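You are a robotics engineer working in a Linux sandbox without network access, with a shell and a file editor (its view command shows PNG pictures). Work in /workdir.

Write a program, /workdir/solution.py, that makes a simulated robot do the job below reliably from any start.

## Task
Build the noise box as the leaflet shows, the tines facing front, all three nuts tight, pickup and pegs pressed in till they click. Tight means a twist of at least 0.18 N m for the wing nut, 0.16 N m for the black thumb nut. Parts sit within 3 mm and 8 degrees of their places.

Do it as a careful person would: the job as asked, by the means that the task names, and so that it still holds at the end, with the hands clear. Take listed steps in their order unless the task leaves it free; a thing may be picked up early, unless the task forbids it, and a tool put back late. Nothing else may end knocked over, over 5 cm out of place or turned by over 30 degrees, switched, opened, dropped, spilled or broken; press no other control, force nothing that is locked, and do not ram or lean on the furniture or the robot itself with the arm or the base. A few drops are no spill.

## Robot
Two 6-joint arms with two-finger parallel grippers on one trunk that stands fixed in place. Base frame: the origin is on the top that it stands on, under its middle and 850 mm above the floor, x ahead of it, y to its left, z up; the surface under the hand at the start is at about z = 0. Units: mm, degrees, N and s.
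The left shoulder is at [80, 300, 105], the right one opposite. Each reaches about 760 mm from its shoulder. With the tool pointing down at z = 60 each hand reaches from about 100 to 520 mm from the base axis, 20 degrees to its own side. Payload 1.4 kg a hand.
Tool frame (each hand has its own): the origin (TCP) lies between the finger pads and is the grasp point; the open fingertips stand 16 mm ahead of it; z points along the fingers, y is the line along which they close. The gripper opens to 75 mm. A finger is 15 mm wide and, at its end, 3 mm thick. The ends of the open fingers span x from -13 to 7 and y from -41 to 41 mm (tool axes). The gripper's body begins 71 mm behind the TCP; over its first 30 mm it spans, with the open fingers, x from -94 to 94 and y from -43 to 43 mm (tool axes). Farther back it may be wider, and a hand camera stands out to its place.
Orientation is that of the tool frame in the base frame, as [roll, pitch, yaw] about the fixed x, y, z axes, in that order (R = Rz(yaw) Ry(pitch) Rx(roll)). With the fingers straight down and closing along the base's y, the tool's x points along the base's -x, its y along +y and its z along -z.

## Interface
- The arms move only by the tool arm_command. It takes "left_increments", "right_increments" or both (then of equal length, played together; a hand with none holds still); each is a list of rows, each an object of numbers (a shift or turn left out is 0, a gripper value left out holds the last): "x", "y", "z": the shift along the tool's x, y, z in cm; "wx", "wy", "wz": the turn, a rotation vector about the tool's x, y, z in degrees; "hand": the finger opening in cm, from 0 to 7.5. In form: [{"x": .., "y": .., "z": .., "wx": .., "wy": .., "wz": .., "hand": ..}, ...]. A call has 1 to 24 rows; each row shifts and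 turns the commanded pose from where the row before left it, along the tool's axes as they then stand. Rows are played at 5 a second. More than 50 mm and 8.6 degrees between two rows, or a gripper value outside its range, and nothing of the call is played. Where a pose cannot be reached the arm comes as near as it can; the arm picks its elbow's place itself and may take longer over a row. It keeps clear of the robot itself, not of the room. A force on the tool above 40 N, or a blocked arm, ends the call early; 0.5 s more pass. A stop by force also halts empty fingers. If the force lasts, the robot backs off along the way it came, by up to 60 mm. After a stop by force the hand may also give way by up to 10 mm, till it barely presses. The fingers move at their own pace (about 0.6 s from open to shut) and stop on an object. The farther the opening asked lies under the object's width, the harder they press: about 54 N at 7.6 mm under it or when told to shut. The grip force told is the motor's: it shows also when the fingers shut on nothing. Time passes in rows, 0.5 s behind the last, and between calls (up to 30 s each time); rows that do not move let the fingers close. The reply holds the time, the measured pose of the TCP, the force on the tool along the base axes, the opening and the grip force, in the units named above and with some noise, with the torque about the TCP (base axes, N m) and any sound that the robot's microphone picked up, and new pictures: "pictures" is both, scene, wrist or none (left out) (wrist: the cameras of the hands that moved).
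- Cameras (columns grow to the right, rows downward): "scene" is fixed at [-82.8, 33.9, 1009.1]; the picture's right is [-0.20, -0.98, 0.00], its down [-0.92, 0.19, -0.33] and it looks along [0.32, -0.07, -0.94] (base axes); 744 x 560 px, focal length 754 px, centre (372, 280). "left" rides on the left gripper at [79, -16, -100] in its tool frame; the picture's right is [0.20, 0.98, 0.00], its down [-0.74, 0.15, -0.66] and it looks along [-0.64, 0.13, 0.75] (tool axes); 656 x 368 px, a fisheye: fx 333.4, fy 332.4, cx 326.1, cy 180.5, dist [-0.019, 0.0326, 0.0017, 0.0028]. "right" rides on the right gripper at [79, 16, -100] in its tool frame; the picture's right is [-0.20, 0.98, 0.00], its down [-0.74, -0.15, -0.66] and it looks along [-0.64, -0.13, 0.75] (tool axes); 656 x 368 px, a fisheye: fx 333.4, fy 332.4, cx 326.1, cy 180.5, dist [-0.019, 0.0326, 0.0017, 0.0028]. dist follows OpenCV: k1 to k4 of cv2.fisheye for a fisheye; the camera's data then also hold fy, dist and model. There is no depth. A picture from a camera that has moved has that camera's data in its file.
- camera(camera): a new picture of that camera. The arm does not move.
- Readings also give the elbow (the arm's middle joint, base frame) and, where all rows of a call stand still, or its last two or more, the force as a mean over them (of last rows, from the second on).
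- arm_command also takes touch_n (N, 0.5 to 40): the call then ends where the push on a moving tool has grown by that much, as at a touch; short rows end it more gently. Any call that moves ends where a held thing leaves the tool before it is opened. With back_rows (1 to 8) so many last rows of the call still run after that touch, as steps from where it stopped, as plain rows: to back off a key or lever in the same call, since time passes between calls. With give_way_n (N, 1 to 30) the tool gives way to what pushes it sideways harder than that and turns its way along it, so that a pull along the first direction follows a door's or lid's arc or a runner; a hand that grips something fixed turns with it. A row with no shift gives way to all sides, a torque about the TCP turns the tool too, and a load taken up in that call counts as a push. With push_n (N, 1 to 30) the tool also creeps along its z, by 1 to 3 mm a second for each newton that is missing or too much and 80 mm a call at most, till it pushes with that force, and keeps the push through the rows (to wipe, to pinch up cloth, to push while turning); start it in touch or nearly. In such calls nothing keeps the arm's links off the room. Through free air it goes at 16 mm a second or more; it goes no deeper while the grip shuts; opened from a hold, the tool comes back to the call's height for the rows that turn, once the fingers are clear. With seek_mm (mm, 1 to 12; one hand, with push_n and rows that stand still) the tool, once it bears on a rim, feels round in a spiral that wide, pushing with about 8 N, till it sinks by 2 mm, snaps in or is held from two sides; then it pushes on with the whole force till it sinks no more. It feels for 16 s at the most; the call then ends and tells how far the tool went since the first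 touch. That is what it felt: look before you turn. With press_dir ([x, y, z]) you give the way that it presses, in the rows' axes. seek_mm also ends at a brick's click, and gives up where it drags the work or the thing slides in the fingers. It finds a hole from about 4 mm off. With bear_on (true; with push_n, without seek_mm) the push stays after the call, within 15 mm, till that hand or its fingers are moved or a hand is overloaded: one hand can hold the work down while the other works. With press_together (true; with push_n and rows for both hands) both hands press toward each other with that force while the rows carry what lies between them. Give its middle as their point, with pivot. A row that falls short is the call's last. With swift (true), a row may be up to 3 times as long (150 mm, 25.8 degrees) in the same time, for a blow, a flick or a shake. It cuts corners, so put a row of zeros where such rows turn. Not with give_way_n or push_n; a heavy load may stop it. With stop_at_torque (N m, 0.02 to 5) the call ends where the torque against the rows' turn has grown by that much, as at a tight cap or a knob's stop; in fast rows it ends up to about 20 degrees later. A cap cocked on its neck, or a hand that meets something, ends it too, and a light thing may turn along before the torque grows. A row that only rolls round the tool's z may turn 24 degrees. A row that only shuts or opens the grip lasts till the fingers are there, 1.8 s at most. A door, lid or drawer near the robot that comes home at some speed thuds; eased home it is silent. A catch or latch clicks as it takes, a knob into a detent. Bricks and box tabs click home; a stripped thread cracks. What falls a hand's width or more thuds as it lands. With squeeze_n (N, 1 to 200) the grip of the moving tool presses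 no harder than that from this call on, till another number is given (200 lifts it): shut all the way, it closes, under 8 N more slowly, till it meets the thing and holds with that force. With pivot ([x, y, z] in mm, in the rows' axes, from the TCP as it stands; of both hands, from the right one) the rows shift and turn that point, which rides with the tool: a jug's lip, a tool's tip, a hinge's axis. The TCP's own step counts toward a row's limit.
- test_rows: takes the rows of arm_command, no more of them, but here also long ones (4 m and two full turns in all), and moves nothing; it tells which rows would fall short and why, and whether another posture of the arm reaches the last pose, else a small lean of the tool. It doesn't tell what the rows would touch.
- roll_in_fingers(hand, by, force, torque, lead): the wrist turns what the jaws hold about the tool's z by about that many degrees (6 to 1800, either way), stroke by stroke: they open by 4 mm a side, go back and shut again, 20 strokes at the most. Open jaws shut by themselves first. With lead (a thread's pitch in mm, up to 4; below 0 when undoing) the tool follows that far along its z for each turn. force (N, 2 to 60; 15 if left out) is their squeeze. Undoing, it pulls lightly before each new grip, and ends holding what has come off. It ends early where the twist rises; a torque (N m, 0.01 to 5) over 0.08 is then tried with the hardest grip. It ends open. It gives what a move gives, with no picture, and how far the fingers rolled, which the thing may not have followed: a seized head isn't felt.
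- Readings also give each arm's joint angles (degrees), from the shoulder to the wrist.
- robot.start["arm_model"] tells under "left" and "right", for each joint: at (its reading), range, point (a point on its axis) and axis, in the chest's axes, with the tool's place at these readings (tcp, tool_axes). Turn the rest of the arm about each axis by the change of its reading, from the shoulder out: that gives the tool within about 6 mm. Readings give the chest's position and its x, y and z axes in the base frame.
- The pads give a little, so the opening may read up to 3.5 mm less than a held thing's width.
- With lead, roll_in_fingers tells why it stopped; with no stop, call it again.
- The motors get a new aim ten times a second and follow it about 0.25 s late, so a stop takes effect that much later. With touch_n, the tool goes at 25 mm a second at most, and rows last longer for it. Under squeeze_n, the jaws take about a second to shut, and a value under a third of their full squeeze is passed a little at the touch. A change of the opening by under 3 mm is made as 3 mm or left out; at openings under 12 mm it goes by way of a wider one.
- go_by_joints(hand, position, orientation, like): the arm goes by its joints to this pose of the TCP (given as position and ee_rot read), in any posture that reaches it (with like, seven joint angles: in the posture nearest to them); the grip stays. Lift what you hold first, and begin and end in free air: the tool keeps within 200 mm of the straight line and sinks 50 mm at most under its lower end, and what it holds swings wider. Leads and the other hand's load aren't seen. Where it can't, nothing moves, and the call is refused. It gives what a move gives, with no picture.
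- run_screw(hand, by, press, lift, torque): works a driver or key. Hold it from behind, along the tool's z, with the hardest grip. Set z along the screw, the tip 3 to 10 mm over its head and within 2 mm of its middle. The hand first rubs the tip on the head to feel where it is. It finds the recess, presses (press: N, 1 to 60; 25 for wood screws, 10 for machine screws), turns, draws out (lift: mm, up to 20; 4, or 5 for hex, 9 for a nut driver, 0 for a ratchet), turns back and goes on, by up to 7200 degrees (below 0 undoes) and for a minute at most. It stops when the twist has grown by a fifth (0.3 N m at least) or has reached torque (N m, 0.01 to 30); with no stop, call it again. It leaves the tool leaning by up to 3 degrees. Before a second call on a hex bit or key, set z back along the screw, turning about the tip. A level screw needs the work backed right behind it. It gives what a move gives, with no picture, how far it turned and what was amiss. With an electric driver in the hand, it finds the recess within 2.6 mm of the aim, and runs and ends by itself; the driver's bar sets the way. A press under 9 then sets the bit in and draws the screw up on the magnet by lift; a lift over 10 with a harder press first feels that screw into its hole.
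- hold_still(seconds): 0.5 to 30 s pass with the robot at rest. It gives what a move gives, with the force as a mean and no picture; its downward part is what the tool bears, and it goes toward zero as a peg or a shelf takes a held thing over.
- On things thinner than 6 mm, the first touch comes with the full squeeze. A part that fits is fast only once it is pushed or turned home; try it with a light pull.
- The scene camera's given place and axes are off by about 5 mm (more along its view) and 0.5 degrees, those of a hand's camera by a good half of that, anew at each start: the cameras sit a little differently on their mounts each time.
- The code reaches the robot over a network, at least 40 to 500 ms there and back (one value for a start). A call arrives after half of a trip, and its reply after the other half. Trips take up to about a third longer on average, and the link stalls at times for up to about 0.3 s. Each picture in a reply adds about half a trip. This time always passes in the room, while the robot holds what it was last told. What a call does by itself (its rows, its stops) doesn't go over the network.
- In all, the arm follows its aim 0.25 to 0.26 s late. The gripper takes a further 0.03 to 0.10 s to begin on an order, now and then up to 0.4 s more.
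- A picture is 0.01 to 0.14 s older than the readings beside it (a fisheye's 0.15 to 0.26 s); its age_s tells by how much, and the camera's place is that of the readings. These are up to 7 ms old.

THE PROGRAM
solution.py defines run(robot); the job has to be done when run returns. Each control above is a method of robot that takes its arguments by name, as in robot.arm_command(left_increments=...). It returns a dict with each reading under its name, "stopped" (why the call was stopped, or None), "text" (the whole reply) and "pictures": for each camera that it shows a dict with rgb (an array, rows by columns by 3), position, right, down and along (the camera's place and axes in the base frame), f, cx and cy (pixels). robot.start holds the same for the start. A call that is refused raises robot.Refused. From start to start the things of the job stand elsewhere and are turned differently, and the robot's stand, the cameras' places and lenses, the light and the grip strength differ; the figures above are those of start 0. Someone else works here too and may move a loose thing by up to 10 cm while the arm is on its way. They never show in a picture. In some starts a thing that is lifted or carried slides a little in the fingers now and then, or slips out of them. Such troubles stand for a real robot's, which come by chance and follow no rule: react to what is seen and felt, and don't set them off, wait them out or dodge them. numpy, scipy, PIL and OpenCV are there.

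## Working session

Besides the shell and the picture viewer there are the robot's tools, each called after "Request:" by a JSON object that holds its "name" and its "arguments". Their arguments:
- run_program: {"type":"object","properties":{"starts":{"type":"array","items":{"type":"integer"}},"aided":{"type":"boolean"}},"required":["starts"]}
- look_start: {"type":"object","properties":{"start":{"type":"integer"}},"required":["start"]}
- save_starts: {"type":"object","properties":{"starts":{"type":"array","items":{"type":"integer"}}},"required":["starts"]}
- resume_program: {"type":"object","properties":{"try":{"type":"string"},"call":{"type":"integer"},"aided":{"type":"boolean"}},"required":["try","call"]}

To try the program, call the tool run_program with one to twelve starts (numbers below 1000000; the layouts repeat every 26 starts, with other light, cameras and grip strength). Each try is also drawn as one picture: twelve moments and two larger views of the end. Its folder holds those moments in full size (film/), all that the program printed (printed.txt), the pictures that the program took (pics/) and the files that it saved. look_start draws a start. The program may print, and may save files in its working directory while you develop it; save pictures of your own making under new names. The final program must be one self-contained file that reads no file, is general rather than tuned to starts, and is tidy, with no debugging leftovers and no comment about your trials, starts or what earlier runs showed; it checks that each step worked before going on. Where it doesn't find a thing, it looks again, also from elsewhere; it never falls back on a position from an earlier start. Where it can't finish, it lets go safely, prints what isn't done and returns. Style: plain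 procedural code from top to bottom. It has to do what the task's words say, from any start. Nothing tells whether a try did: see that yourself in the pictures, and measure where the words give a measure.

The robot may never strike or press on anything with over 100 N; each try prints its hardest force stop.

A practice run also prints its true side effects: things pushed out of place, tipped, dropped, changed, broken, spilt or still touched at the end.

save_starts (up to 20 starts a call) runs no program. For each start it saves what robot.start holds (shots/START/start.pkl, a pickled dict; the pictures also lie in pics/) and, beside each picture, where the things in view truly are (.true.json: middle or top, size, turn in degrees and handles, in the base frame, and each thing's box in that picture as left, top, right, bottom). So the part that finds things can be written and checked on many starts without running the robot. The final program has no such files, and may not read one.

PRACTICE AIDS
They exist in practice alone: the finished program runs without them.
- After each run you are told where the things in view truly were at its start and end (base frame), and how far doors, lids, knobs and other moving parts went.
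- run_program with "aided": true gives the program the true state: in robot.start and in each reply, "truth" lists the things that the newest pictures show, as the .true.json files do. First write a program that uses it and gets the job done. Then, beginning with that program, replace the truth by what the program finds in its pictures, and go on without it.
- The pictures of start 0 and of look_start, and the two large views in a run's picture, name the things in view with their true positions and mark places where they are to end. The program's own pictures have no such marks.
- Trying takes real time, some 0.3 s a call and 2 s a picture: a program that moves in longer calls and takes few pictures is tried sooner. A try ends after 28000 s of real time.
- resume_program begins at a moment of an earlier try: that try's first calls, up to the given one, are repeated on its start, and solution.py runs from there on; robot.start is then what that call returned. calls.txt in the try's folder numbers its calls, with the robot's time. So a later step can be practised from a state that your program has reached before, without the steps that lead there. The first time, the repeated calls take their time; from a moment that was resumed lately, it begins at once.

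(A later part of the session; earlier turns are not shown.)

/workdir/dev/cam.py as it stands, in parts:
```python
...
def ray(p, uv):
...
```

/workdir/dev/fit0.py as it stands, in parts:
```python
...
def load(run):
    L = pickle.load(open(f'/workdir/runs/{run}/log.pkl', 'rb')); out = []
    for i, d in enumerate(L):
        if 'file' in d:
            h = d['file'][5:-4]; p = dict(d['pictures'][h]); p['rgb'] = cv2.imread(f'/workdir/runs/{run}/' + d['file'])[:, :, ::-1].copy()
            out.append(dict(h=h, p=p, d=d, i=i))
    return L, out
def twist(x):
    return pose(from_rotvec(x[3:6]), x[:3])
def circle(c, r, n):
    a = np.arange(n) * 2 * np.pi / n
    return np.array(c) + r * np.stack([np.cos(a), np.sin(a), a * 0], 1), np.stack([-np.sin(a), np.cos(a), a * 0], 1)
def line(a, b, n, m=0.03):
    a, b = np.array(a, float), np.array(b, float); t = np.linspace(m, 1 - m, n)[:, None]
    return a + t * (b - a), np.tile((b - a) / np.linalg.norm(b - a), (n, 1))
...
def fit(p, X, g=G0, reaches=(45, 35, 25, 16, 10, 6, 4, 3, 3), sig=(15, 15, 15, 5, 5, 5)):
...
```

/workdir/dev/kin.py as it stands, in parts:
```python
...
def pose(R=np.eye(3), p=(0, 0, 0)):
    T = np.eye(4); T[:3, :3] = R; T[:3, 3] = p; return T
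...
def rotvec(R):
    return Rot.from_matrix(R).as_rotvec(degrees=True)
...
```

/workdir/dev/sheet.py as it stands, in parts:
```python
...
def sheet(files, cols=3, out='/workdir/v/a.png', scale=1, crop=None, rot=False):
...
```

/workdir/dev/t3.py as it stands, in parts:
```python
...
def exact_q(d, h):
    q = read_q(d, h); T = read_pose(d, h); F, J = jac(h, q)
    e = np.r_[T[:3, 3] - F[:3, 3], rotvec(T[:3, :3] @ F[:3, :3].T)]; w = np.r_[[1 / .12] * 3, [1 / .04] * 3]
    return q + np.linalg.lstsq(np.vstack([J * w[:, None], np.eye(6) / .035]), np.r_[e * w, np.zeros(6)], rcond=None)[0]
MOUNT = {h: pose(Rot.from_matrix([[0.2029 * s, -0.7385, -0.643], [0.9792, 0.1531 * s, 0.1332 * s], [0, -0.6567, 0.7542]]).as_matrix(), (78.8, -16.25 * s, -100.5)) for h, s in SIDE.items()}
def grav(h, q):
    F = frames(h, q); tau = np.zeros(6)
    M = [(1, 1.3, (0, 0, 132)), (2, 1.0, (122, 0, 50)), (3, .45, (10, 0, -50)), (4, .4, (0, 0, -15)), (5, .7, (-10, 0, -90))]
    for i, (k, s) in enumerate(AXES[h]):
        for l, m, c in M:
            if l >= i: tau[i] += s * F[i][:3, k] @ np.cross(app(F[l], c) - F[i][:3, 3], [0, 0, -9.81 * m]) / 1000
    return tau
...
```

View /workdir/v/a.png

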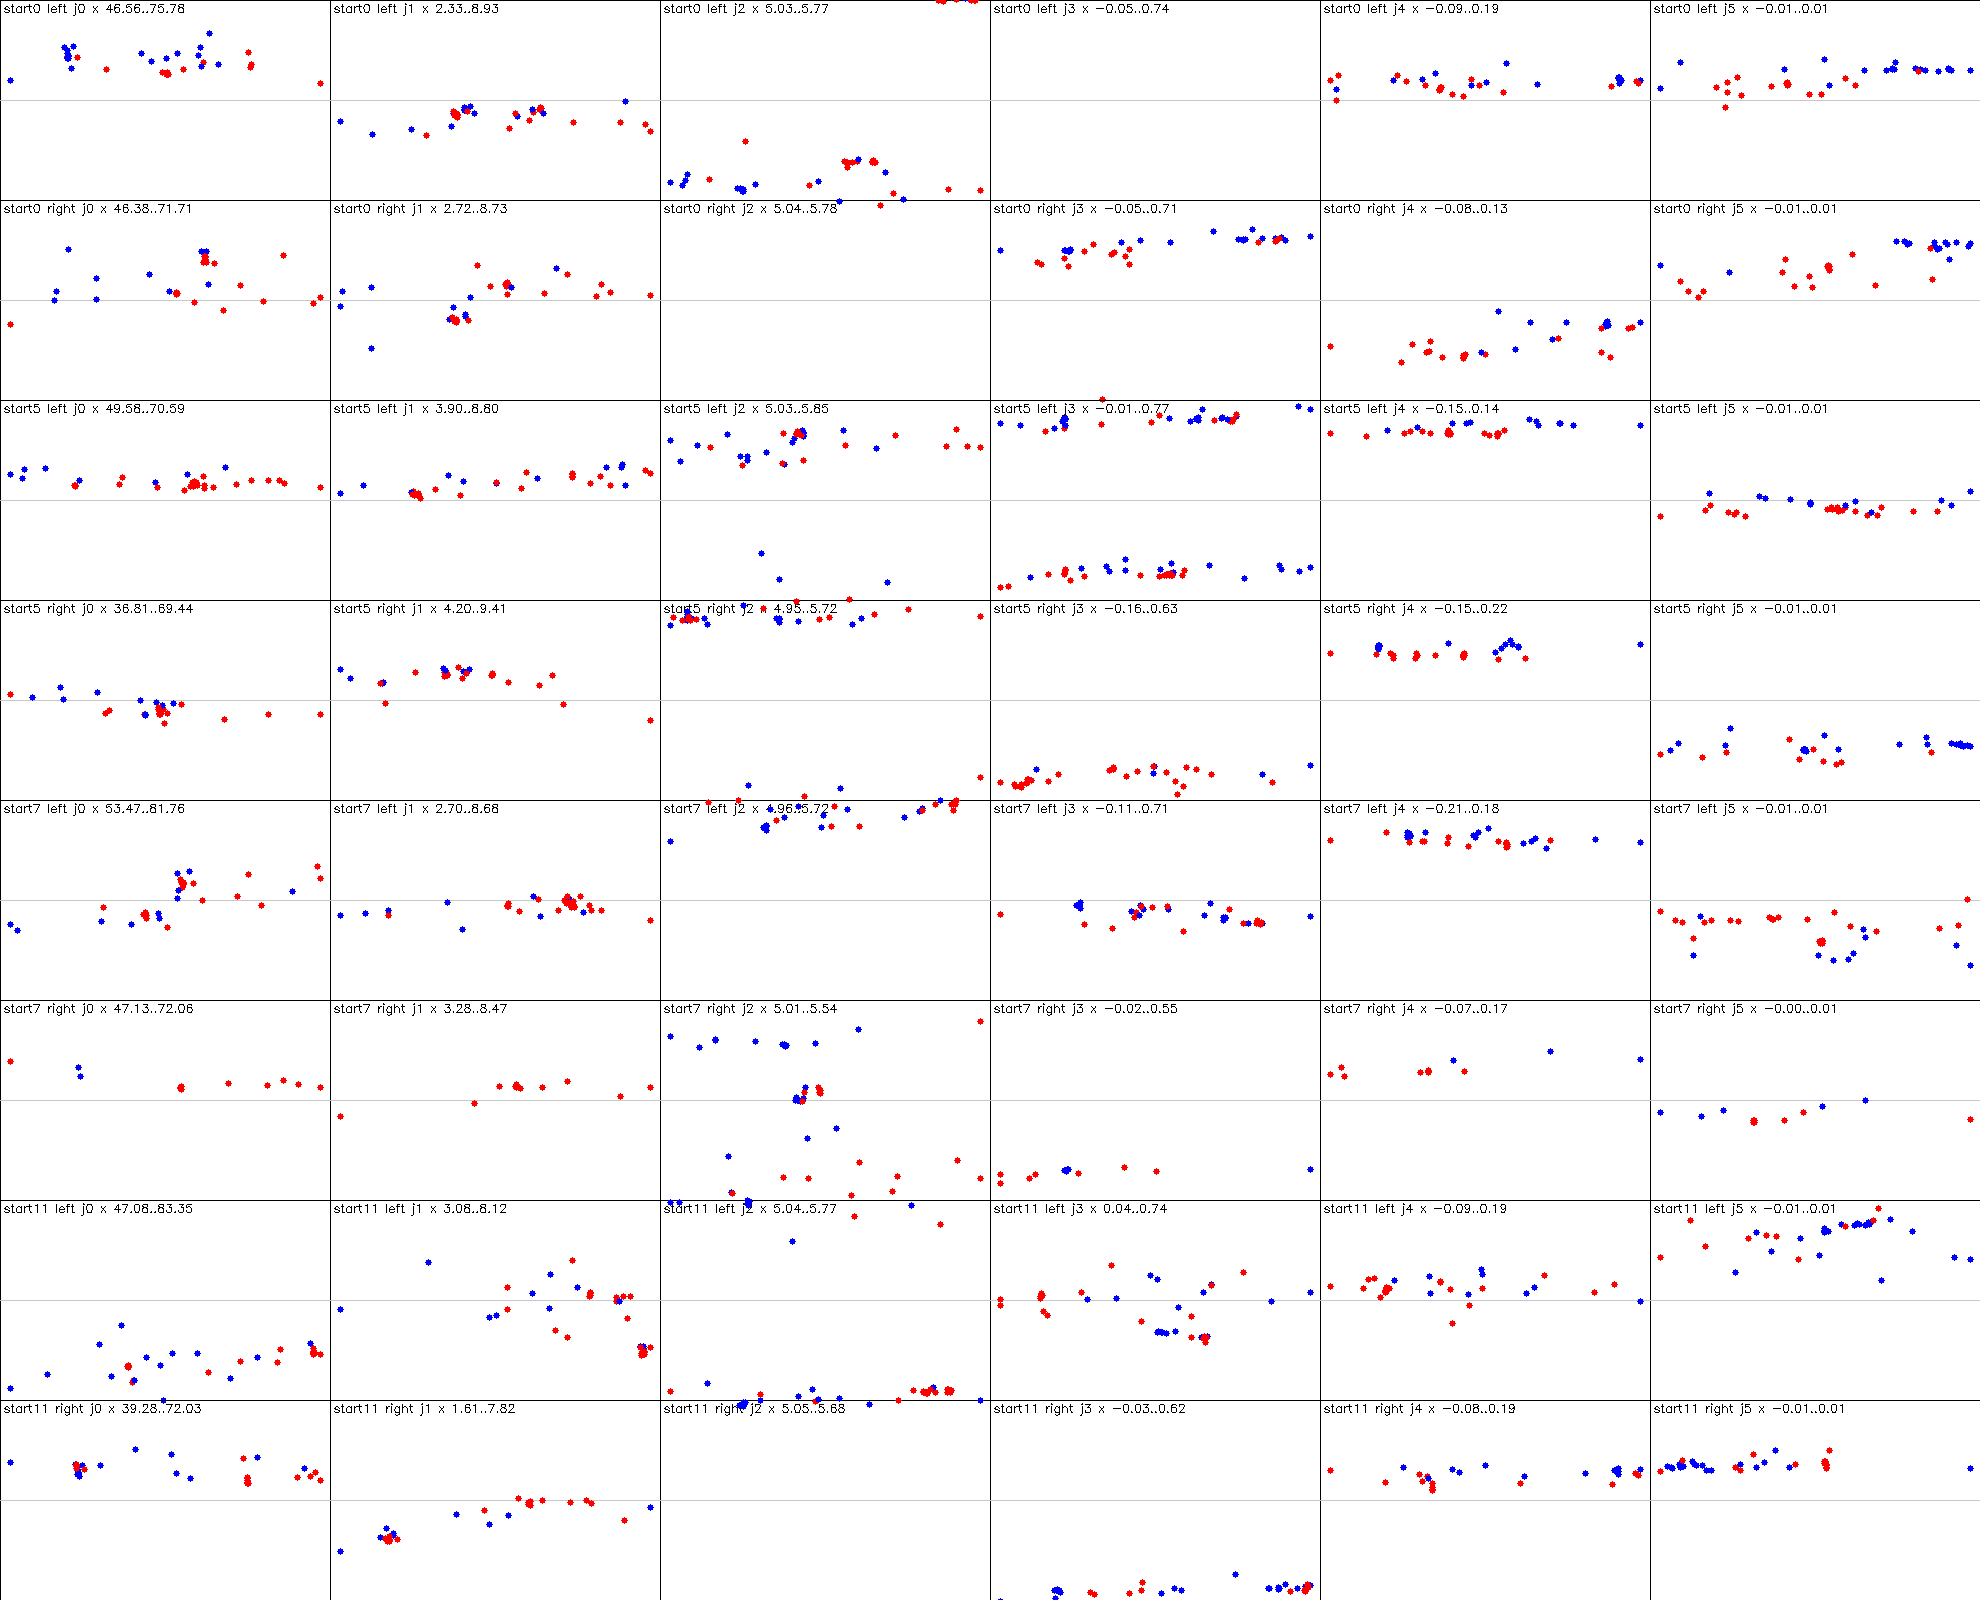

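```bash
cd /workdir/dev; cat > t4.py <<'EOF'
from fit0 import *
from scipy.optimize import least_squares
import sys
exec(open('t3.py').read().split('out = {}')[0])
out = pickle.load(open('E.pkl', 'rb'))
c = pose(p=(0, 0, 150))
def run_fit(run, terms, show=False):
    L = pickle.load(open(f'/workdir/runs/{run}/log.pkl', 'rb')); t = L[0]['truth'][0]
    nb = len(terms)
    def basis(e):
        q = e['q']; s = np.tanh((e['qc'] - q) / 0.3)
        b = dict(one=np.ones(6), g=e['g'] / np.array([1, 5, 5, 1, 1, 1.]), s=s, q=np.radians(q - [60, 10, 90, 70, 90, 0]), sg=np.tanh(e['g'] / .05) * [0, 0, 0, 1, 1, 0], q2=np.radians(q - [60, 10, 90, 70, 90, 0]) ** 2)
        return np.array([b[k] for k in terms])
    E = {h: [e for e in out[run, h] if e['tag'] == 'far' or e['tag'].startswith('small')] for h in SIDE}
    for h in SIDE:
        for e in E[h]: e['b'] = basis(e); e['W'] = np.linalg.inv(np.linalg.cholesky(4 * e['F']['cov'] + np.diag([.3, .3, .3, .08, .08, .08]) ** 2))
    def res(x, raw=False):
        B = pose(rz(t['yaw'] + x[2]), np.r_[t['centre'][:2] + x[:2], 32 + x[3]]); R = []; raws = {}
        for k, h in enumerate(SIDE):
            y = x[4 + k * (6 + 6 * nb):][:6 + 6 * nb]; M = MOUNT[h] @ twist(y[:6]); co = y[6:].reshape(nb, 6); rr = []
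            for e in E[h]:
                X = inv(fk(h, e['q'] + (co * e['b']).sum(0)) @ M) @ B
                D = inv(c) @ X @ inv(e['F']['X']) @ c; r = np.r_[D[:3, 3], rotvec(D[:3, :3])]; rr.append(r); R.append(e['W'] @ r)
            R.append(y[:6] / [3, 3, 3, .3, .3, .3]); R.append(y[6:] / 2); raws[h] = np.array(rr)
        return raws if raw else np.concatenate(R + [x[:4] / [.4, .4, .3, 5]])
    s = least_squares(res, np.zeros(4 + 2 * (6 + 6 * nb)), loss='soft_l1', max_nfev=15); rw = res(s.x, True)
    print(run, terms, 'box', s.x[:4], 'cost', round(s.cost), *[f'{h} {1.48 * np.median(abs(rw[h]), 0)}' for h in SIDE])
    if show:
        for k, h in enumerate(SIDE):
            y = s.x[4 + k * (6 + 6 * nb):][:6 + 6 * nb]; print('   ', h, 'mount', y[:6], *[f'{n} {v}' for n, v in zip(terms, y[6:].reshape(nb, 6))])
for run in allF:
    run_fit(run, ['one'], True)
    run_fit(run, ['one', 'g', 's'], True)
    run_fit(run, ['one', 'g', 's', 'q'], True)
EOF
time python3 t4.py
```

```text
007_start0 ['one'] box [ 5.98 -0.97 -0.01 15.35] cost 346 left [0.5  0.63 0.58 0.14 0.19 0.11] right [0.94 0.67 0.4  0.17 0.19 0.14]
    left mount [ 0.83  2.14  1.19 -0.16 -0.02 -0.04] one [ 0.34  0.52 -0.82 -0.79  0.27 -0.18]
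    right mount [4.21 2.05 3.07 0.23 0.25 0.08] one [-1.24  0.21 -0.06  0.11 -1.45 -0.56]
007_start0 ['one', 'g', 's'] box [ 5.64 -0.22 -0.   11.46] cost 189 left [0.62 0.29 0.33 0.09 0.12 0.07] right [0.37 0.35 0.35 0.07 0.12 0.12]
    left mount [ 0.83  0.41  3.03 -0.4  -0.09 -0.1 ] one [ 0.25 -0.08  1.22 -1.31  0.26 -0.28] g [ 0.    0.25 -1.16  0.45  1.29  0.04] s [-0.22 -0.05 -0.   -0.02 -0.12 -0.07]
    right mount [ 3.98 -0.92  5.93  0.07  0.25  0.09] one [-1.14 -0.15 -2.62  0.05 -1.46 -0.53] g [-0.    0.32  2.4   0.3   0.35 -0.93] s [-0.19 -0.04 -0.01 -0.01 -0.15  0.03]
007_start0 ['one', 'g', 's', 'q'] box [ 5.88 -0.51  0.05  4.41] cost 188 left [0.54 0.26 0.34 0.08 0.1  0.07] right [0.33 0.47 0.35 0.09 0.13 0.13]
    left mount [ 1.07  0.18  3.2  -0.41 -0.05 -0.15] one [ 0.31  0.08  1.94 -3.18  0.31 -0.24] g [ 0.    0.04 -0.25  1.26  0.75 -0.03] s [-0.23 -0.05  0.01 -0.04 -0.11 -0.06] q [ 0.08  0.19 -0.35  1.16 -0.25 -0.  ]
    right mount [ 3.14 -0.1   5.13  0.09  0.63 -0.29] one [-1.27 -1.09  0.28 -1.91 -1.47 -0.15] g [-0.    0.91  1.58  0.64  0.08 -0.15] s [-0.2  -0.04 -0.01 -0.   -0.15  0.01] q [ 0.13 -0.9  -0.1   0.43  0.18  0.05]
007_start5 ['one'] box [-1.76 -0.61 -0.89 18.18] cost 310 left [0.47 0.37 0.3  0.14 0.13 0.14] right [0.7  0.71 0.26 0.17 0.1  0.32]
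    left mount [ 1.49  5.27 -1.71 -0.05  0.05  0.02] one [ 0.95  0.58 -1.35  0.75  1.87 -0.73]
    right mount [-0.04  4.04 -0.32 -0.04 -0.07 -0.07] one [-0.06  0.05 -0.09  1.15  1.43 -0.37]
007_start5 ['one', 'g', 's'] box [-0.29 -0.03 -0.42  2.7 ] cost 166 left [0.33 0.65 0.24 0.13 0.11 0.05] right [0.45 0.43 0.38 0.12 0.06 0.15]
    left mount [ 0.59  0.38  1.82 -0.17  0.31 -0.17] one [ 0.81  0.01  0.91 -1.69  1.9  -0.76] g [-0.    0.25  0.22  0.8   0.47  0.03] s [-0.18 -0.04 -0.    0.03 -0.13 -0.07]
    right mount [-0.42  0.4   2.21 -0.15 -0.11  0.02] one [-0.03  0.46  1.46 -1.35  1.41 -0.97] g [ 0.   -0.    0.58  0.76  0.06  0.13] s [-0.22 -0.06 -0.02 -0.08 -0.12 -0.11]
007_start5 ['one', 'g', 's', 'q'] box [-0.09  0.27 -0.43  2.68] cost 119 left [0.27 0.55 0.14 0.13 0.1  0.06] right [0.29 0.48 0.2  0.16 0.08 0.1 ]
    left mount [ 0.76  0.72  2.06 -0.23  0.36 -0.18] one [ 0.8   0.1   0.76 -2.03  1.87 -0.81] g [-0.    0.12  0.51  1.51  0.38  0.04] s [-0.17 -0.05 -0.01 -0.03 -0.13 -0.07] q [-0.03  0.15 -0.09  1.31 -0.23 -0.01]
    right mount [-0.48  0.85  1.93 -0.   -0.06  0.08] one [-0.08  0.72  1.59 -1.83  1.5  -0.97] g [-0.   -0.28  0.61  1.37  0.29  0.11] s [-0.2  -0.08 -0.01 -0.08 -0.12 -0.08] q [-0.6   0.15 -0.25  1.3  -0.07 -0.17]
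007_start7 ['one'] box [-1.22  0.17  0.35 12.99] cost 182 left [0.53 0.65 0.43 0.21 0.14 0.11] right [1.6  0.24 0.55 0.1  0.12 0.15]
    left mount [ 0.08  1.79 -7.59 -0.09  0.09  0.1 ] one [-0.19  0.67  0.09  1.22  1.61 -0.89]
    right mount [ 0.6   4.65 -0.34  0.2   0.22  0.13] one [ 0.66 -0.25  0.27 -0.34  1.11 -0.71]
007_start7 ['one', 'g', 's'] box [-0.76  0.18  0.57  4.63] cost 97 left [0.28 0.33 0.21 0.15 0.15 0.06] right [0.41 0.15 0.15 0.14 0.11 0.09]
    left mount [ 0.84 -3.77 -4.52 -0.22  0.01 -0.01] one [-0.13  0.97  0.84  0.54  1.76 -0.61] g [ 0.   -0.04 -0.46  1.    1.43  0.18] s [-0.21 -0.06 -0.01 -0.04 -0.12 -0.08]
    right mount [ 0.47  1.32  1.26  0.09  0.04 -0.03] one [ 0.63 -0.51  0.25 -1.6   0.92 -1.01] g [ 0.    0.31  0.81  1.63 -0.18 -0.05] s [-0.2   0.09 -0.03  0.15 -0.21 -0.07]
007_start7 ['one', 'g', 's', 'q'] box [-0.56  0.16  0.62  5.14] cost 77 left [0.27 0.23 0.23 0.12 0.09 0.08] right [0.24 0.16 0.1  0.12 0.04 0.06]
    left mount [ 0.38 -0.69 -6.74 -0.03  0.09  0.1 ] one [-0.15  0.76  0.3  -0.53  1.7  -0.6 ] g [-0.   -0.03  0.86  1.39  1.41  0.05] s [-0.2  -0.06 -0.01 -0.06 -0.12  0.02] q [-0.4   0.01 -0.17  1.4   0.48 -0.27]
    right mount [ 0.54  1.28  0.77  0.09  0.05 -0.01] one [ 0.6  -0.79  0.14 -1.55  0.95 -1.09] g [-0.   -0.02  0.82  1.51  0.12  0.02] s [-0.09  0.91  0.04  0.19 -0.2  -0.08] q [-0.63  0.36  0.01 -0.06  0.26 -0.  ]
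007_start11 ['one'] box [ 0.52 -0.18  1.29  1.81] cost 525 left [0.62 2.45 0.9  0.55 0.21 0.18] right [0.44 0.48 0.78 0.14 0.21 0.11]
    left mount [ 0.04 -1.35 -1.35  0.57  1.31 -0.76] one [-1.76  0.24  2.56  0.45 -0.    1.89]
    right mount [ 0.   -1.35 -0.7   0.1   0.29 -0.51] one [-0.01 -0.1   2.04 -1.95 -0.08 -0.53]
007_start11 ['one', 'g', 's'] box [ 0.13 -0.27  1.44  1.49] cost 289 left [0.59 1.95 0.73 0.44 0.16 0.17] right [0.43 0.25 0.15 0.1  0.18 0.09]
    left mount [ 0.04 -1.57 -1.37  0.25  1.26 -0.96] one [-1.53 -0.76  1.23  0.06  0.32  2.08] g [-0.    0.75  1.3   1.07  0.56 -0.  ] s [-0.15 -0.02 -0.01 -0.06 -0.17 -0.1 ]
    right mount [-0.35 -1.03 -0.57 -0.05  0.18  0.16] one [ 0.59 -0.73  1.06 -2.23  0.39 -0.68] g [0.   0.69 1.15 0.42 0.4  0.01] s [-0.07 -0.07 -0.13 -0.02 -0.14 -0.01]
007_start11 ['one', 'g', 's', 'q'] box [ 0.11 -0.11  1.25  1.33] cost 225 left [0.62 1.47 0.35 0.23 0.16 0.1 ] right [0.51 0.22 0.21 0.06 0.12 0.13]
    left mount [-0.04 -1.44 -1.29  0.02  0.91 -1.03] one [-1.6   0.05  1.17 -0.27  0.59  2.09] g [0.   0.04 1.69 1.36 0.14 0.  ] s [-0.17 -0.06 -0.02 -0.08 -0.17 -0.13] q [ 0.44 -0.26 -1.42 -0.25 -0.44  0.19]
    right mount [-0.27 -0.97 -0.26 -0.23  0.18  0.15] one [ 0.62 -0.27  1.07 -2.06  0.35 -0.5 ] g [-0.    0.41  1.12  0.19  0.21  0.01] s [-0.12 -0.06 -0.11 -0.02 -0.14 -0.09] q [-0.05  0.53  0.15 -0.39 -0.48  0.31]
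real	0m54.334s
user	1m7.669s
sys	0m0.146s
```

```bash
cd /workdir/dev; cat > t5.py <<'EOF'
from fit0 import *; from sheet import sheet
ims=[]
L,P=load('007_start5')
for h in SIDE:
    F=[e for e in P if e['h']==h and e['d']['tag']=='finger']
    for e in (F[0],F[2],F[4]):
        g=(255*(e['p']['rgb'][90:368,80:570,::-1]/255.)**.6).astype(np.uint8); ims.append(g)
sheet([ims[i] for i in (0,3,1,4,2,5)],2,scale=2)
EOF
python3 t5.py
```

```text
(no output)
```

View /workdir/v/a.png

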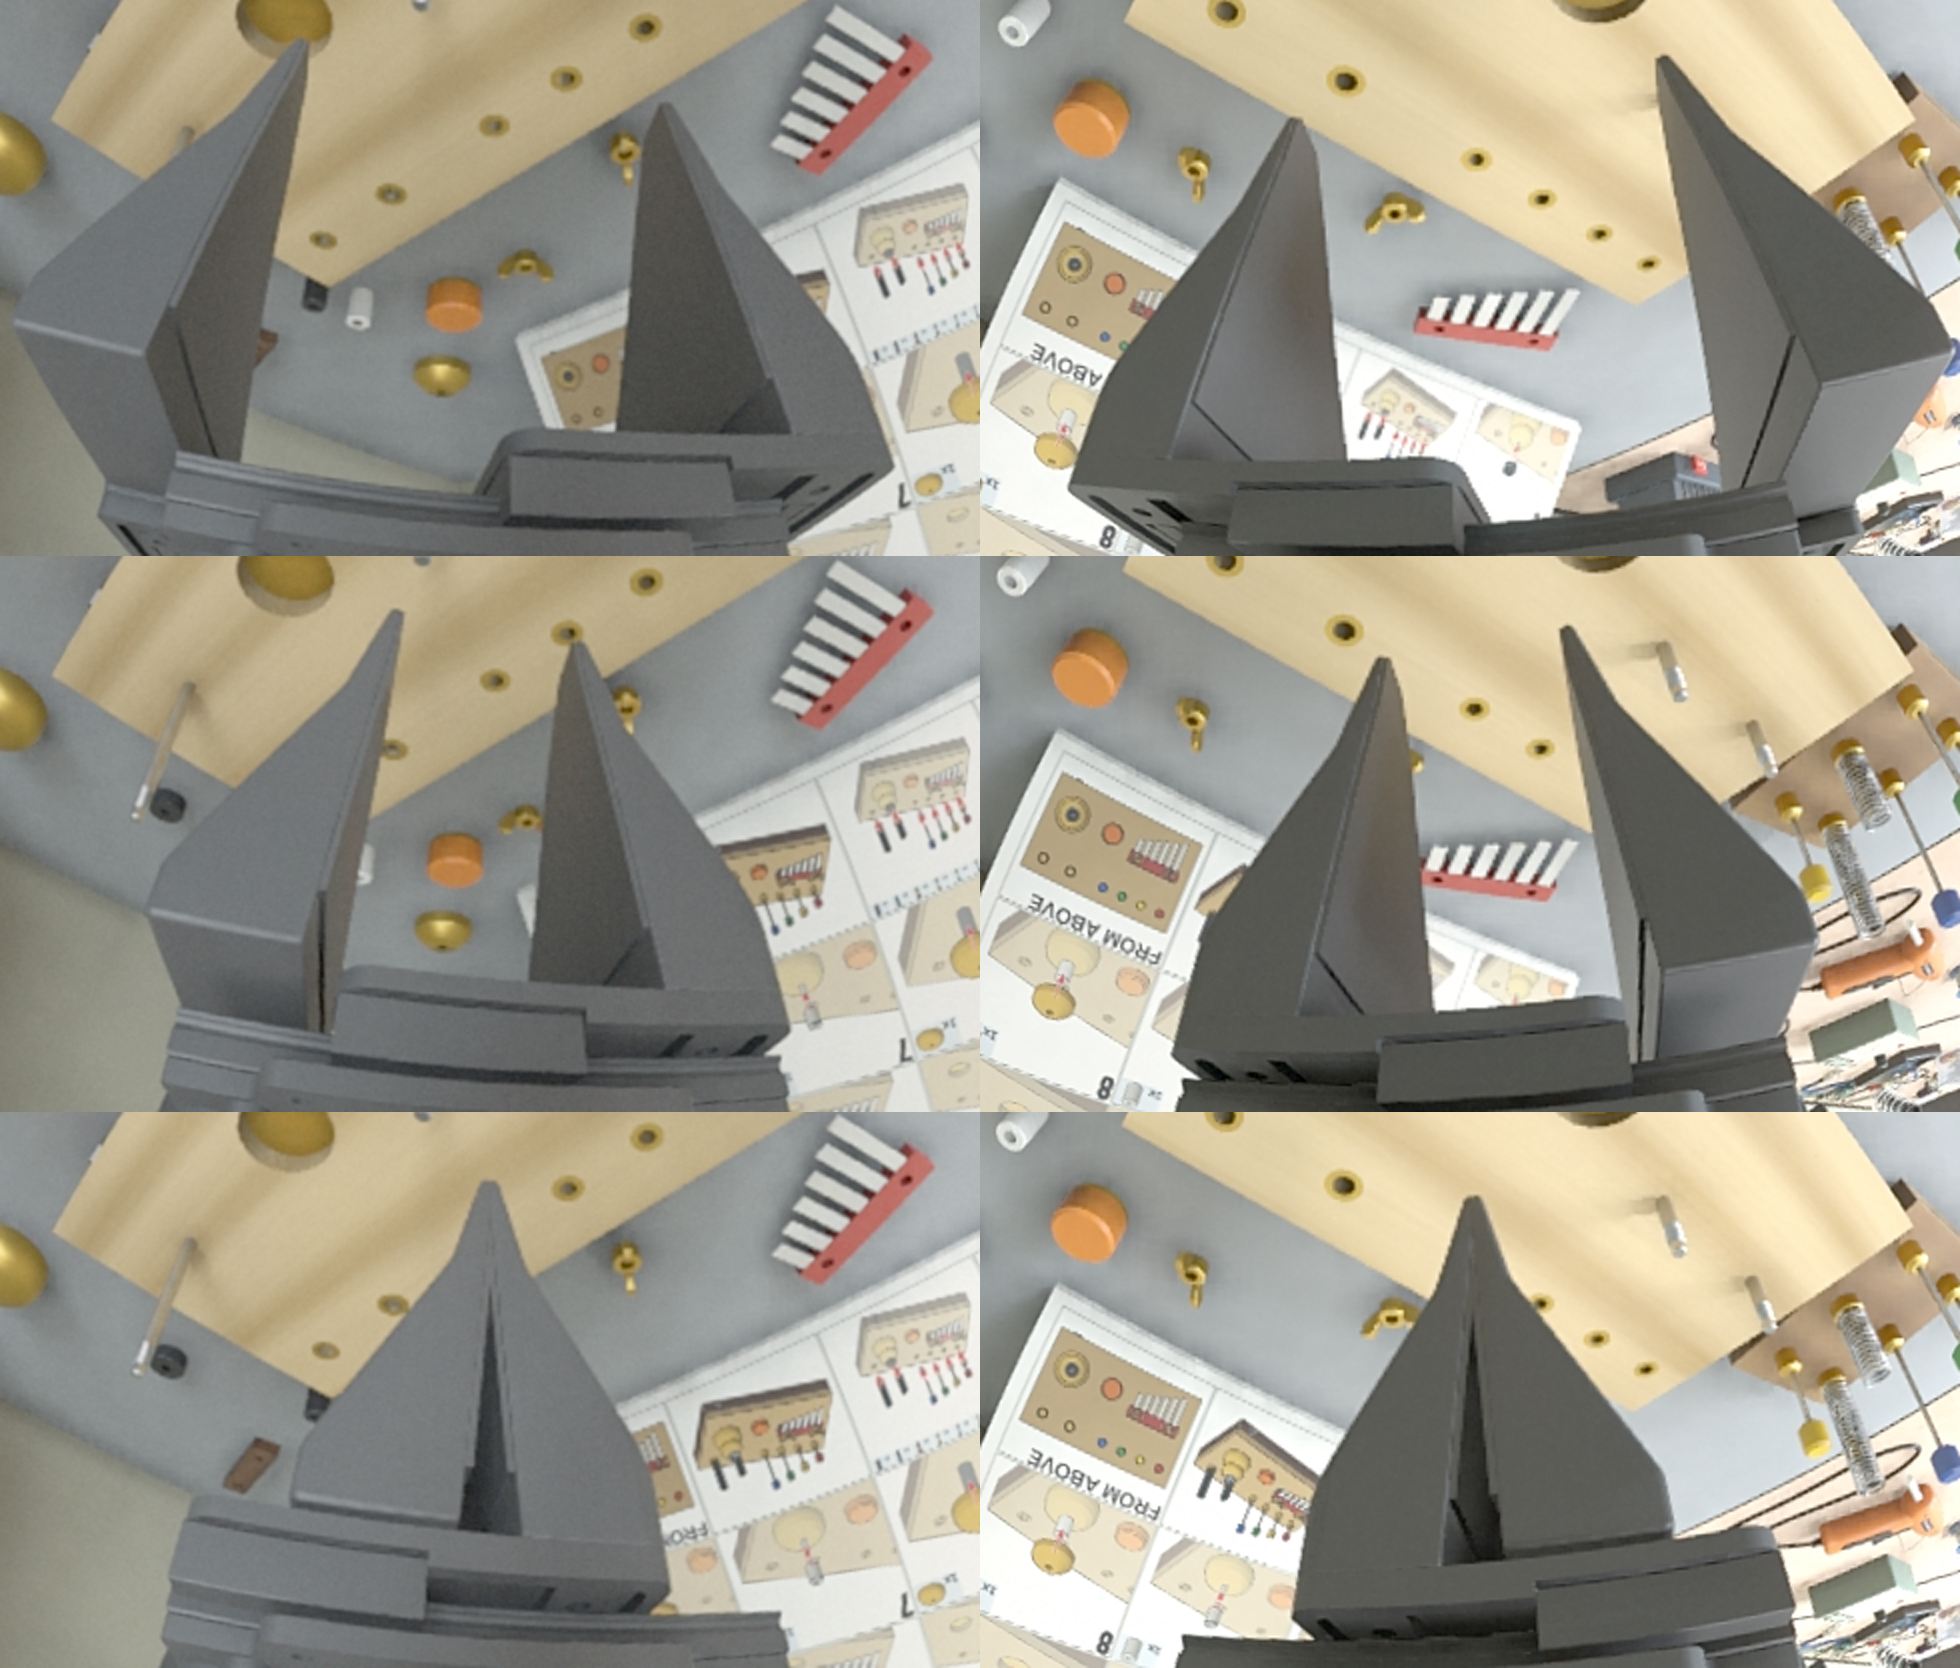

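```bash
cd /workdir/dev; cat > t6.py <<'EOF'
from fit0 import *
exec(open('t3.py').read().split('out = {}')[0])
L,P=load('007_start5'); p=[e for e in P if e['h']=='left'][0]['p']
M=MOUNT['left']@twist(np.array([.7,.6,2,-.2,.3,-.2]))
def tri(name,sgn,obs):
    A=[];b=[]
    for o,row,(x,y) in obs:
        uv=np.array([(x+.5)/2-.5+80,(y-556*row+.5)/2-.5+90]); d=M[:3,:3]@ray(p,uv); c=M[:3,3]-[0,sgn*o/2,0]
        Q=np.eye(3)-np.outer(d,d); A.append(Q); b.append(Q@c)
    X,res,*_=np.linalg.lstsq(np.vstack(A),np.concatenate(b),rcond=None); print(name,X,res)
tri('+tip',1,[(75,0,(666,103)),(35,1,(577,642)),(0,2,(493,1181))])
tri('+far tip',1,[(75,0,(645,138)),(35,1,(560,676))])
tri('+knee',1,[(75,0,(703,160)),(35,1,(612,710)),(0,2,(527,1268))])
tri('+pad top',1,[(75,0,(772,382)),(35,1,(645,930)),(0,2,(508,1468))])
tri('-tip',-1,[(75,0,(302,40)),(35,1,(397,610)),(0,2,(484,1181))])
tri('-knee',-1,[(75,0,(245,104)),(35,1,(346,680)),(0,2,(455,1255))])
tri('-shoulder',-1,[(75,0,(33,280)),(35,1,(162,866)),(0,2,(303,1440))])
tri('-corner',-1,[(75,0,(14,320)),(35,1,(148,908)),(0,2,(291,1500))])
tri('-inner corner',-1,[(75,0,(146,354)),(35,1,(302,938)),(0,2,(460,1517))])
tri('-pad top',-1,[(75,0,(173,308)),(35,1,(321,892)),(0,2,(470,1468))])
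for x,y in ((645,138),(632,280),(617,432),(666,103),(720,245)):
    d=M[:3,:3]@ray(p,[(x+.5)/2-.5+80,(y+.5)/2-.5+90]); print(M[:3,3]+d*(37.5-M[1,3])/d[1])
EOF
python3 t6.py
```

```text
+tip [ 8.65 -0.3  14.72] [0.04]
+far tip [-2.37 -0.7  16.83] [0.11]
+knee [2.21 7.66 1.51] [14.82]
+pad top [ 11.59   0.82 -54.97] [0.49]
-tip [ 7.5  -2.05 16.17] [0.09]
-knee [ 7.19 -7.19 -8.54] [2.29]
-shoulder [  9.35 -24.39 -53.71] [0.95]
-corner [  8.42 -24.47 -60.37] [0.75]
-inner corner [  9.77  -4.9  -60.92] [0.53]
-pad top [  9.36  -3.79 -53.57] [0.51]
[-3.65 37.5  18.27]
[-23.67  37.5   -6.99]
[-42.39  37.5  -34.6 ]
[ 8.26 37.5  15.48]
[  9.81  37.5  -27.59]
```

```bash
cd /workdir/dev; cat > t7.py <<'EOF'
from fit0 import *
from scipy.optimize import least_squares
exec(open('t3.py').read().split('out = {}')[0])
out = {}
for run in allF:
    L, P = load(run); t = L[0]['truth'][0]; B = pose(rz(t['yaw']), t['centre'][:2] + [34])
    for h in SIDE:
        E = [e for e in P if e['h'] == h and e['d']['tag'] != 'finger']; dq = np.zeros(6)
        for e in E:
            d = e['d']; e['q'] = exact_q(d, h); e['qc'] = ik(h, d['cmd'][h], e['q']); e['tag'] = d['tag']; e['g'] = grav(h, e['q']); e['t'] = d['time_s']
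        for rnd in range(3):
            D = []
            for e in E:
                e['F'] = F = fit(e['p'], inv(fk(h, e['q'] + dq) @ MOUNT[h]) @ B, reaches=(45, 35, 25, 16, 10, 6, 4, 3, 3)[2 * rnd:])
                if F and F['n'] > 180 and F['rms'] < .3: D.append(ik(h, B @ inv(F['X']) @ inv(MOUNT[h]), e['q']) - e['q'])
            dq = np.median(D, 0)
        E = [{k: v for k, v in e.items() if k not in 'pd'} for e in E if e['F'] and e['F']['n'] > 150 and e['F']['rms'] < .3 and (abs(e['F']['r']) < 1).mean() > .8]
        out[run, h] = E; print(run, h, len(E), dq)
pickle.dump(out, open('E.pkl', 'wb'))
EOF
python3 t7.py; cat > t8.py <<'EOF'
from fit0 import *
from scipy.optimize import least_squares
exec(open('t3.py').read().split('out = {}')[0])
out = pickle.load(open('E.pkl', 'rb')); c = pose(p=(0, 0, 150))
def one(run, h, use):
    L = pickle.load(open(f'/workdir/runs/{run}/log.pkl', 'rb')); t = L[0]['truth'][0]; E = out[run, h]
    for e in E: e['W'] = np.linalg.inv(np.linalg.cholesky(2 * e['F']['cov'] + np.diag([.15, .15, .15, .04, .04, .04]) ** 2))
    sig = dict(mount=[3, 3, 3, .3, .3, .3], off=[2] * 6, box=[5, 5, 3, 1e-3, 1e-3, 1], g=[1e-3, .3, .3, 2, 2, 2], s=[.3] * 6, q=[1] * 6, link=[2] * 8 + [1e-3] * 2, tilt=[.5, .5])
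    S = np.concatenate([np.array(v, float) * (1 if k in use else 1e-4) for k, v in sig.items()]); cut = np.cumsum([len(v) for v in sig.values()])[:-1]
    def res(z, raw=False):
        x = dict(zip(sig, np.split(z * S, cut))); B = pose(rx(x['tilt'][0]) @ ry(x['tilt'][1])) @ pose(rz(t['yaw']), t['centre'][:2] + [34]) @ twist(x['box']); M = MOUNT[h] @ twist(x['mount']); R = []; rr = []
        for e in E:
            q = e['q'] + x['off'] + x['g'] * e['g'] + x['s'] * np.tanh((e['qc'] - e['q']) / .15) + x['q'] * np.radians(e['q'] - [60, 10, 90, 70, 90, 0])
            D = inv(c) @ inv(fk(h, q, GEO + x['link']) @ M) @ B @ inv(e['F']['X']) @ c; r = np.r_[D[:3, 3], rotvec(D[:3, :3])]; rr.append(r); R.append(e['W'] @ r)
        return (x, np.array(rr)) if raw else np.concatenate(R + [z])
    s = least_squares(res, np.zeros(len(S)), loss='soft_l1', max_nfev=12); x, rr = res(s.x, True)
    print(run[4:], h, 'cost', round(s.cost), len(E), 'res', 1.48 * np.median(abs(rr), 0), '\n    ', *[f'{k} {x[k]}' for k in use])
for k in out:
    one(*k, ['mount', 'off', 'box', 'g', 's'])
    one(*k, ['mount', 'off', 'box', 'g', 's', 'link', 'tilt'])
EOF
time python3 t8.py
```

```text
007_start0 left 32 [ 1.27 -0.43  2.9  -3.82  0.58  0.89]
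007_start0 right 28 [ 0.44  0.16  3.1  -3.18 -1.25  1.06]
007_start5 left 33 [ 0.52  0.36  1.36 -1.79  2.07 -0.3 ]
007_start5 right 29 [-0.33  0.78  2.04 -1.97  1.55 -1.39]
007_start7 left 30 [ 0.42 -0.18  2.27 -0.06  1.89 -0.67]
007_start7 right 9 [ 0.59  0.27  1.35 -1.75  1.03 -0.43]
007_start11 left 34 [-1.64 -0.48  3.72  0.17  0.31  2.08]
007_start11 right 27 [ 1.01 -0.99  2.77 -2.26  0.85  1.06]
start0 left cost 233 32 res [0.67 0.44 0.35 0.1  0.12 0.07] 
     mount [ 0.56  0.22  3.12 -0.15  0.04  0.02] off [ 0.69 -0.05  0.92 -2.73  0.13 -0.13] box [ 2.56  3.43  2.55 -0.    0.   -0.3 ] g [0.   0.06 0.07 0.19 0.5  0.01] s [-0.16 -0.06 -0.04 -0.01 -0.1  -0.05]
start0 left cost 271 32 res [0.72 0.39 0.33 0.07 0.1  0.13] 
     mount [ 0.17  0.05  2.05 -0.09  0.04  0.03] off [ 0.69 -0.03  0.58 -2.27  0.22 -0.06] box [ 1.07  2.42  1.67 -0.    0.   -0.24] g [-0.    0.06  0.07  0.2   0.15  0.01] s [-0.11 -0.05 -0.05 -0.04 -0.05 -0.02] link [-0.29 -0.74 -0.59 -0.27 -0.73  0.56 -0.59  0.67 -0.    0.  ] tilt [0.16 0.13]
start0 right cost 215 28 res [0.44 0.28 0.35 0.06 0.12 0.13] 
     mount [ 3.42 -3.37  7.86  0.01  0.23  0.1 ] off [-0.38 -0.94 -1.68 -0.32 -1.41 -0.23] box [ 0.21  1.47  5.57 -0.    0.    0.42] g [ 0.    0.1   0.45  0.7   1.28 -1.33] s [-0.14 -0.02 -0.02 -0.02 -0.15  0.01]
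start0 right cost 77 28 res [0.42 0.21 0.21 0.07 0.05 0.04] 
     mount [3.47 0.27 3.28 0.03 0.19 0.07] off [-1.08  0.32  1.37 -1.61 -2.68 -0.25] box [-2.15 -0.51  3.3  -0.    0.   -0.02] g [-0.    0.05  0.06  0.43  1.04 -0.07] s [-0.18 -0.04 -0.01 -0.03 -0.14 -0.05] link [-0.47 -1.46 -0.38  0.05 -0.68  1.1  -1.32  1.    0.    0.  ] tilt [0.15 1.32]
start5 left cost 134 33 res [0.27 0.42 0.18 0.08 0.13 0.06] 
     mount [ 1.54  0.49  2.55 -0.24  0.06  0.02] off [ 0.6  -0.27  0.42  0.15  1.94 -0.52] box [-2.86  0.18  8.52 -0.   -0.   -0.29] g [ 0.    0.05 -0.15  1.01  1.58 -0.08] s [-0.15 -0.04 -0.02 -0.03 -0.13 -0.07]
start5 left cost 87 33 res [0.24 0.18 0.2  0.06 0.05 0.04] 
     mount [ 1.83  2.63  0.54 -0.15  0.12  0.06] off [ 0.36  0.02 -0.34  0.48  1.36 -0.36] box [-2.43 -1.12 11.92 -0.    0.    0.01] g [-0.    0.05 -0.03  0.4   1.06 -0.39] s [-0.18 -0.06 -0.01 -0.05 -0.13 -0.07] link [ 1.43 -1.58 -0.01 -0.56  0.03  0.07 -0.82 -0.42  0.   -0.  ] tilt [0.09 0.74]
start5 right cost 143 29 res [0.26 0.29 0.25 0.11 0.07 0.12] 
     mount [-0.32  0.39  2.08 -0.07 -0.05 -0.06] off [ 0.11 -0.63  1.57  0.55  1.41 -0.82] box [ 2.51 -3.62  9.83 -0.    0.   -0.36] g [ 0.    0.05 -0.14  0.87  0.65  0.79] s [-0.19 -0.09 -0.01 -0.06 -0.13 -0.1 ]
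start5 right cost 117 29 res [0.29 0.33 0.29 0.11 0.05 0.06] 
     mount [-0.77  0.64  1.3   0.04  0.06  0.05] off [-0.07 -0.41  1.44  0.07  1.17 -0.86] box [ 3.05 -4.88  4.21 -0.   -0.   -0.49] g [-0.    0.05 -0.02  0.95  0.75  0.22] s [-0.18 -0.06 -0.   -0.05 -0.13 -0.07] link [-0.24 -1.86 -2.27  0.13 -0.29  0.84 -0.51  0.25  0.   -0.  ] tilt [-0.07  0.63]
start7 left cost 230 30 res [0.46 0.55 0.46 0.26 0.12 0.08] 
     mount [ 0.64 -3.15 -3.81  0.03  0.02  0.02] off [ 0.11  0.75  0.53  0.13  1.81 -0.54] box [ 0.26 -1.68  0.9  -0.    0.    0.43] g [-0.    0.01  0.05  0.86  0.82  0.02] s [-0.13 -0.08 -0.02 -0.03 -0.12 -0.07]
start7 left cost 224 30 res [0.39 0.44 0.43 0.24 0.11 0.08] 
     mount [ 0.6  -2.15 -2.6   0.04  0.04  0.04] off [ 0.03  0.7   0.52  0.22  1.64 -0.6 ] box [ 0.02 -1.77  0.65 -0.    0.    0.42] g [-0.    0.01  0.06  0.64  0.67  0.01] s [-0.11 -0.06 -0.   -0.04 -0.09 -0.03] link [ 0.   -0.29 -0.08 -0.05 -0.08  0.22  1.5  -0.25  0.    0.  ] tilt [-0.03  0.16]
start7 right cost 37 9 res [0.39 0.25 0.17 0.05 0.12 0.07] 
     mount [ 0.9   2.16  0.61  0.21  0.   -0.04] off [ 0.28 -1.56  0.67 -1.92  0.84 -0.88] box [ 2.74 -1.57  1.93 -0.    0.    0.05] g [ 0.    0.13  0.3   1.2   0.87 -0.35] s [-0.12 -0.03 -0.1  -0.04 -0.08 -0.05]
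start7 right cost 28 9 res [0.26 0.13 0.2  0.06 0.15 0.05] 
     mount [0.07 1.45 0.05 0.02 0.13 0.08] off [ 0.11 -1.2   1.08 -1.94  0.58 -0.9 ] box [ 2.64 -2.27  1.32 -0.    0.   -0.03] g [ 0.    0.11  0.23  1.33  1.11 -0.45] s [-0.13 -0.03 -0.07 -0.03 -0.09 -0.05] link [-0.29 -0.56 -0.56  0.4  -0.46  0.32 -0.46 -0.37  0.   -0.  ] tilt [0.05 0.57]
start11 left cost 369 34 res [0.42 1.48 0.54 0.21 0.1  0.16] 
     mount [ 0.26 -4.43 -2.05 -0.08  0.3   0.14] off [-0.91 -0.06  0.64  1.12  0.45  4.17] box [ 4.57 -4.97  2.73 -0.   -0.    1.48] g [-0.    0.13  0.08  1.55  1.26  0.01] s [-0.19 -0.06  0.01 -0.05 -0.11 -0.1 ]
start11 left cost 135 34 res [0.28 0.29 0.38 0.08 0.09 0.06] 
     mount [ 1.4  -1.57 -2.92 -0.14  0.05 -0.11] off [-1.36  0.24  0.91  0.82 -0.3   4.05] box [ 3.5  -7.4   2.26 -0.   -0.    1.6 ] g [-0.    0.07  0.19  0.85  1.55 -0.08] s [-0.17 -0.07 -0.02 -0.05 -0.11 -0.06] link [ 0.07 -1.   -1.9  -0.72 -0.2   0.42  1.48 -0.52  0.    0.  ] tilt [-0.12  1.12]
start11 right cost 204 27 res [0.7  0.3  0.35 0.1  0.13 0.13] 
     mount [ 0.41 -1.67 -0.24 -0.02 -0.02 -0.04] off [-0.02 -0.42  0.9  -1.74  0.17 -0.3 ] box [-0.81  2.25  1.47 -0.   -0.    0.47] g [0.   0.1  0.13 0.38 0.09 0.01] s [-0.09 -0.03 -0.07 -0.03 -0.12  0.02]
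start11 right cost 167 27 res [0.58 0.22 0.24 0.09 0.13 0.09] 
     mount [ 0.19 -1.12 -0.23 -0.03 -0.03 -0.04] off [-0.12 -0.22  0.7  -1.58 -0.01 -0.35] box [-0.18  2.02  1.27 -0.   -0.    0.45] g [0.   0.09 0.12 0.62 0.22 0.02] s [-0.08 -0.04 -0.07 -0.03 -0.13  0.  ] link [-0.2  -0.57 -0.28 -0.08 -0.55  0.33  0.42  0.25 -0.   -0.  ] tilt [-0.02  0.27]
real	0m31.986s
user	0m46.090s
sys	0m0.157s
```

```bash
cd /workdir/dev; cat > t9.py <<'EOF'
from fit0 import *
exec(open('t3.py').read().split('out = {}')[0])
W = 330; im = np.full((8 * 200, 6 * W, 3), 255, np.uint8); row = 0
for run in allF:
    L = pickle.load(open(f'/workdir/runs/{run}/log.pkl', 'rb'))
    for h in SIDE:
        R = []; prev = None
        for d in L:
            if d['tag'] not in ('move', 'small', 'joints'): continue
            q = exact_q(d, h); qc = ik(h, d['cmd'][h], q)
            if prev is not None and abs(qc - prev[1]).max() > .01 and h + '_mean force' in d:
                J = jac(h, q)[1]; tau = np.degrees(J[:3].T) @ np.array(d[h + '_mean force']) / 1000 + J[3:].T @ np.array(d[h + '_wrist_torque'])
                R.append((q, qc - q, q - prev[0], tau, grav(h, q)))
            prev = (q, qc)
        q, e, dq, tau, g = map(np.array, zip(*R)); msg = []
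        for j in range(6):
            big = abs(dq[:, j]) > 2.5
            c1 = np.linalg.lstsq(np.c_[np.ones(big.sum()), np.sign(dq[big, j])], e[big, j], rcond=None)
            c2 = np.linalg.lstsq(np.c_[np.ones(len(e)), e[:, j], g[:, j]], tau[:, j], rcond=None)
            msg.append(f'j{j} b{c1[0][0]:+.2f} d{c1[0][1]:.2f} ({np.sqrt(c1[1][0] / big.sum()):.2f}) k{np.degrees(c2[0][1]):.0f}')
            cv2.rectangle(im, (j * W, row * 200), (j * W + W, row * 200 + 200), (0, 0, 0)); cv2.line(im, (j * W, row * 200 + 100), (j * W + W, row * 200 + 100), (200, 200, 200))
            for a, b_, gg in zip(dq[:, j], e[:, j], g[:, j]): cv2.circle(im, (int(j * W + W / 2 + np.arcsinh(a) * 30), int(row * 200 + 100 - b_ * 45)), 2, (int(255 * (g[:, j].max() - gg) / (np.ptp(g[:, j]) + 1e-9)), 0, int(255 * (gg - g[:, j].min()) / (np.ptp(g[:, j]) + 1e-9))), -1)
        print(run[4:], h[0], ' | '.join(msg)); row += 1
cv2.imwrite('../v/a.png', im[:1200])
EOF
python3 t9.py
```

```text
start0 l j0 b-0.01 d0.33 (0.15) k-7 | j1 b+0.01 d1.01 (0.51) k5 | j2 b-0.15 d0.92 (0.51) k-35 | j3 b+0.00 d1.11 (0.22) k11 | j4 b+0.13 d1.06 (0.14) k-1 | j5 b+0.02 d0.72 (0.18) k-3
start0 r j0 b-0.03 d0.35 (0.12) k-15 | j1 b+0.04 d0.93 (0.35) k5 | j2 b-0.31 d1.01 (0.35) k-33 | j3 b+0.16 d0.95 (0.36) k7 | j4 b-0.05 d0.90 (0.13) k-1 | j5 b+0.10 d0.89 (0.18) k-2
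start5 l j0 b-0.07 d0.40 (0.14) k-12 | j1 b+0.03 d1.01 (0.26) k6 | j2 b-0.20 d0.91 (0.21) k-33 | j3 b-0.03 d1.20 (0.12) k5 | j4 b+0.04 d0.97 (0.16) k-1 | j5 b-0.08 d0.73 (0.13) k-3
start5 r j0 b+0.03 d0.33 (0.16) k-9 | j1 b-0.05 d1.13 (0.32) k2 | j2 b-0.12 d0.98 (0.38) k-29 | j3 b+0.16 d1.01 (0.81) k7 | j4 b+0.01 d1.12 (0.13) k-1 | j5 b+0.03 d0.73 (0.14) k-2
start7 l j0 b+0.04 d0.36 (0.16) k-12 | j1 b+0.23 d0.84 (0.36) k6 | j2 b-0.40 d1.07 (0.45) k-31 | j3 b+0.20 d0.94 (0.66) k-3 | j4 b-0.02 d1.12 (0.16) k-1 | j5 b+0.08 d0.99 (0.20) k-3
start7 r j0 b-0.06 d0.48 (0.23) k-11 | j1 b+0.17 d0.89 (0.46) k3 | j2 b-0.34 d0.91 (0.57) k-27 | j3 b+0.24 d0.94 (0.57) k6 | j4 b-0.03 d0.86 (0.12) k-0 | j5 b-0.16 d0.89 (0.24) k-2
start11 l j0 b-0.15 d0.37 (0.21) k-6 | j1 b-0.09 d1.04 (0.46) k4 | j2 b-0.18 d0.92 (0.66) k-25 | j3 b-0.03 d1.27 (0.22) k6 | j4 b+0.01 d0.81 (0.15) k-1 | j5 b-0.17 d0.74 (0.26) k-3
start11 r j0 b-0.06 d0.51 (0.27) k-7 | j1 b+0.11 d0.84 (0.55) k4 | j2 b-0.18 d1.10 (0.52) k-30 | j3 b+0.16 d1.04 (0.72) k0 | j4 b-0.07 d1.11 (0.15) k-1 | j5 b-0.08 d0.80 (0.29) k-2
```

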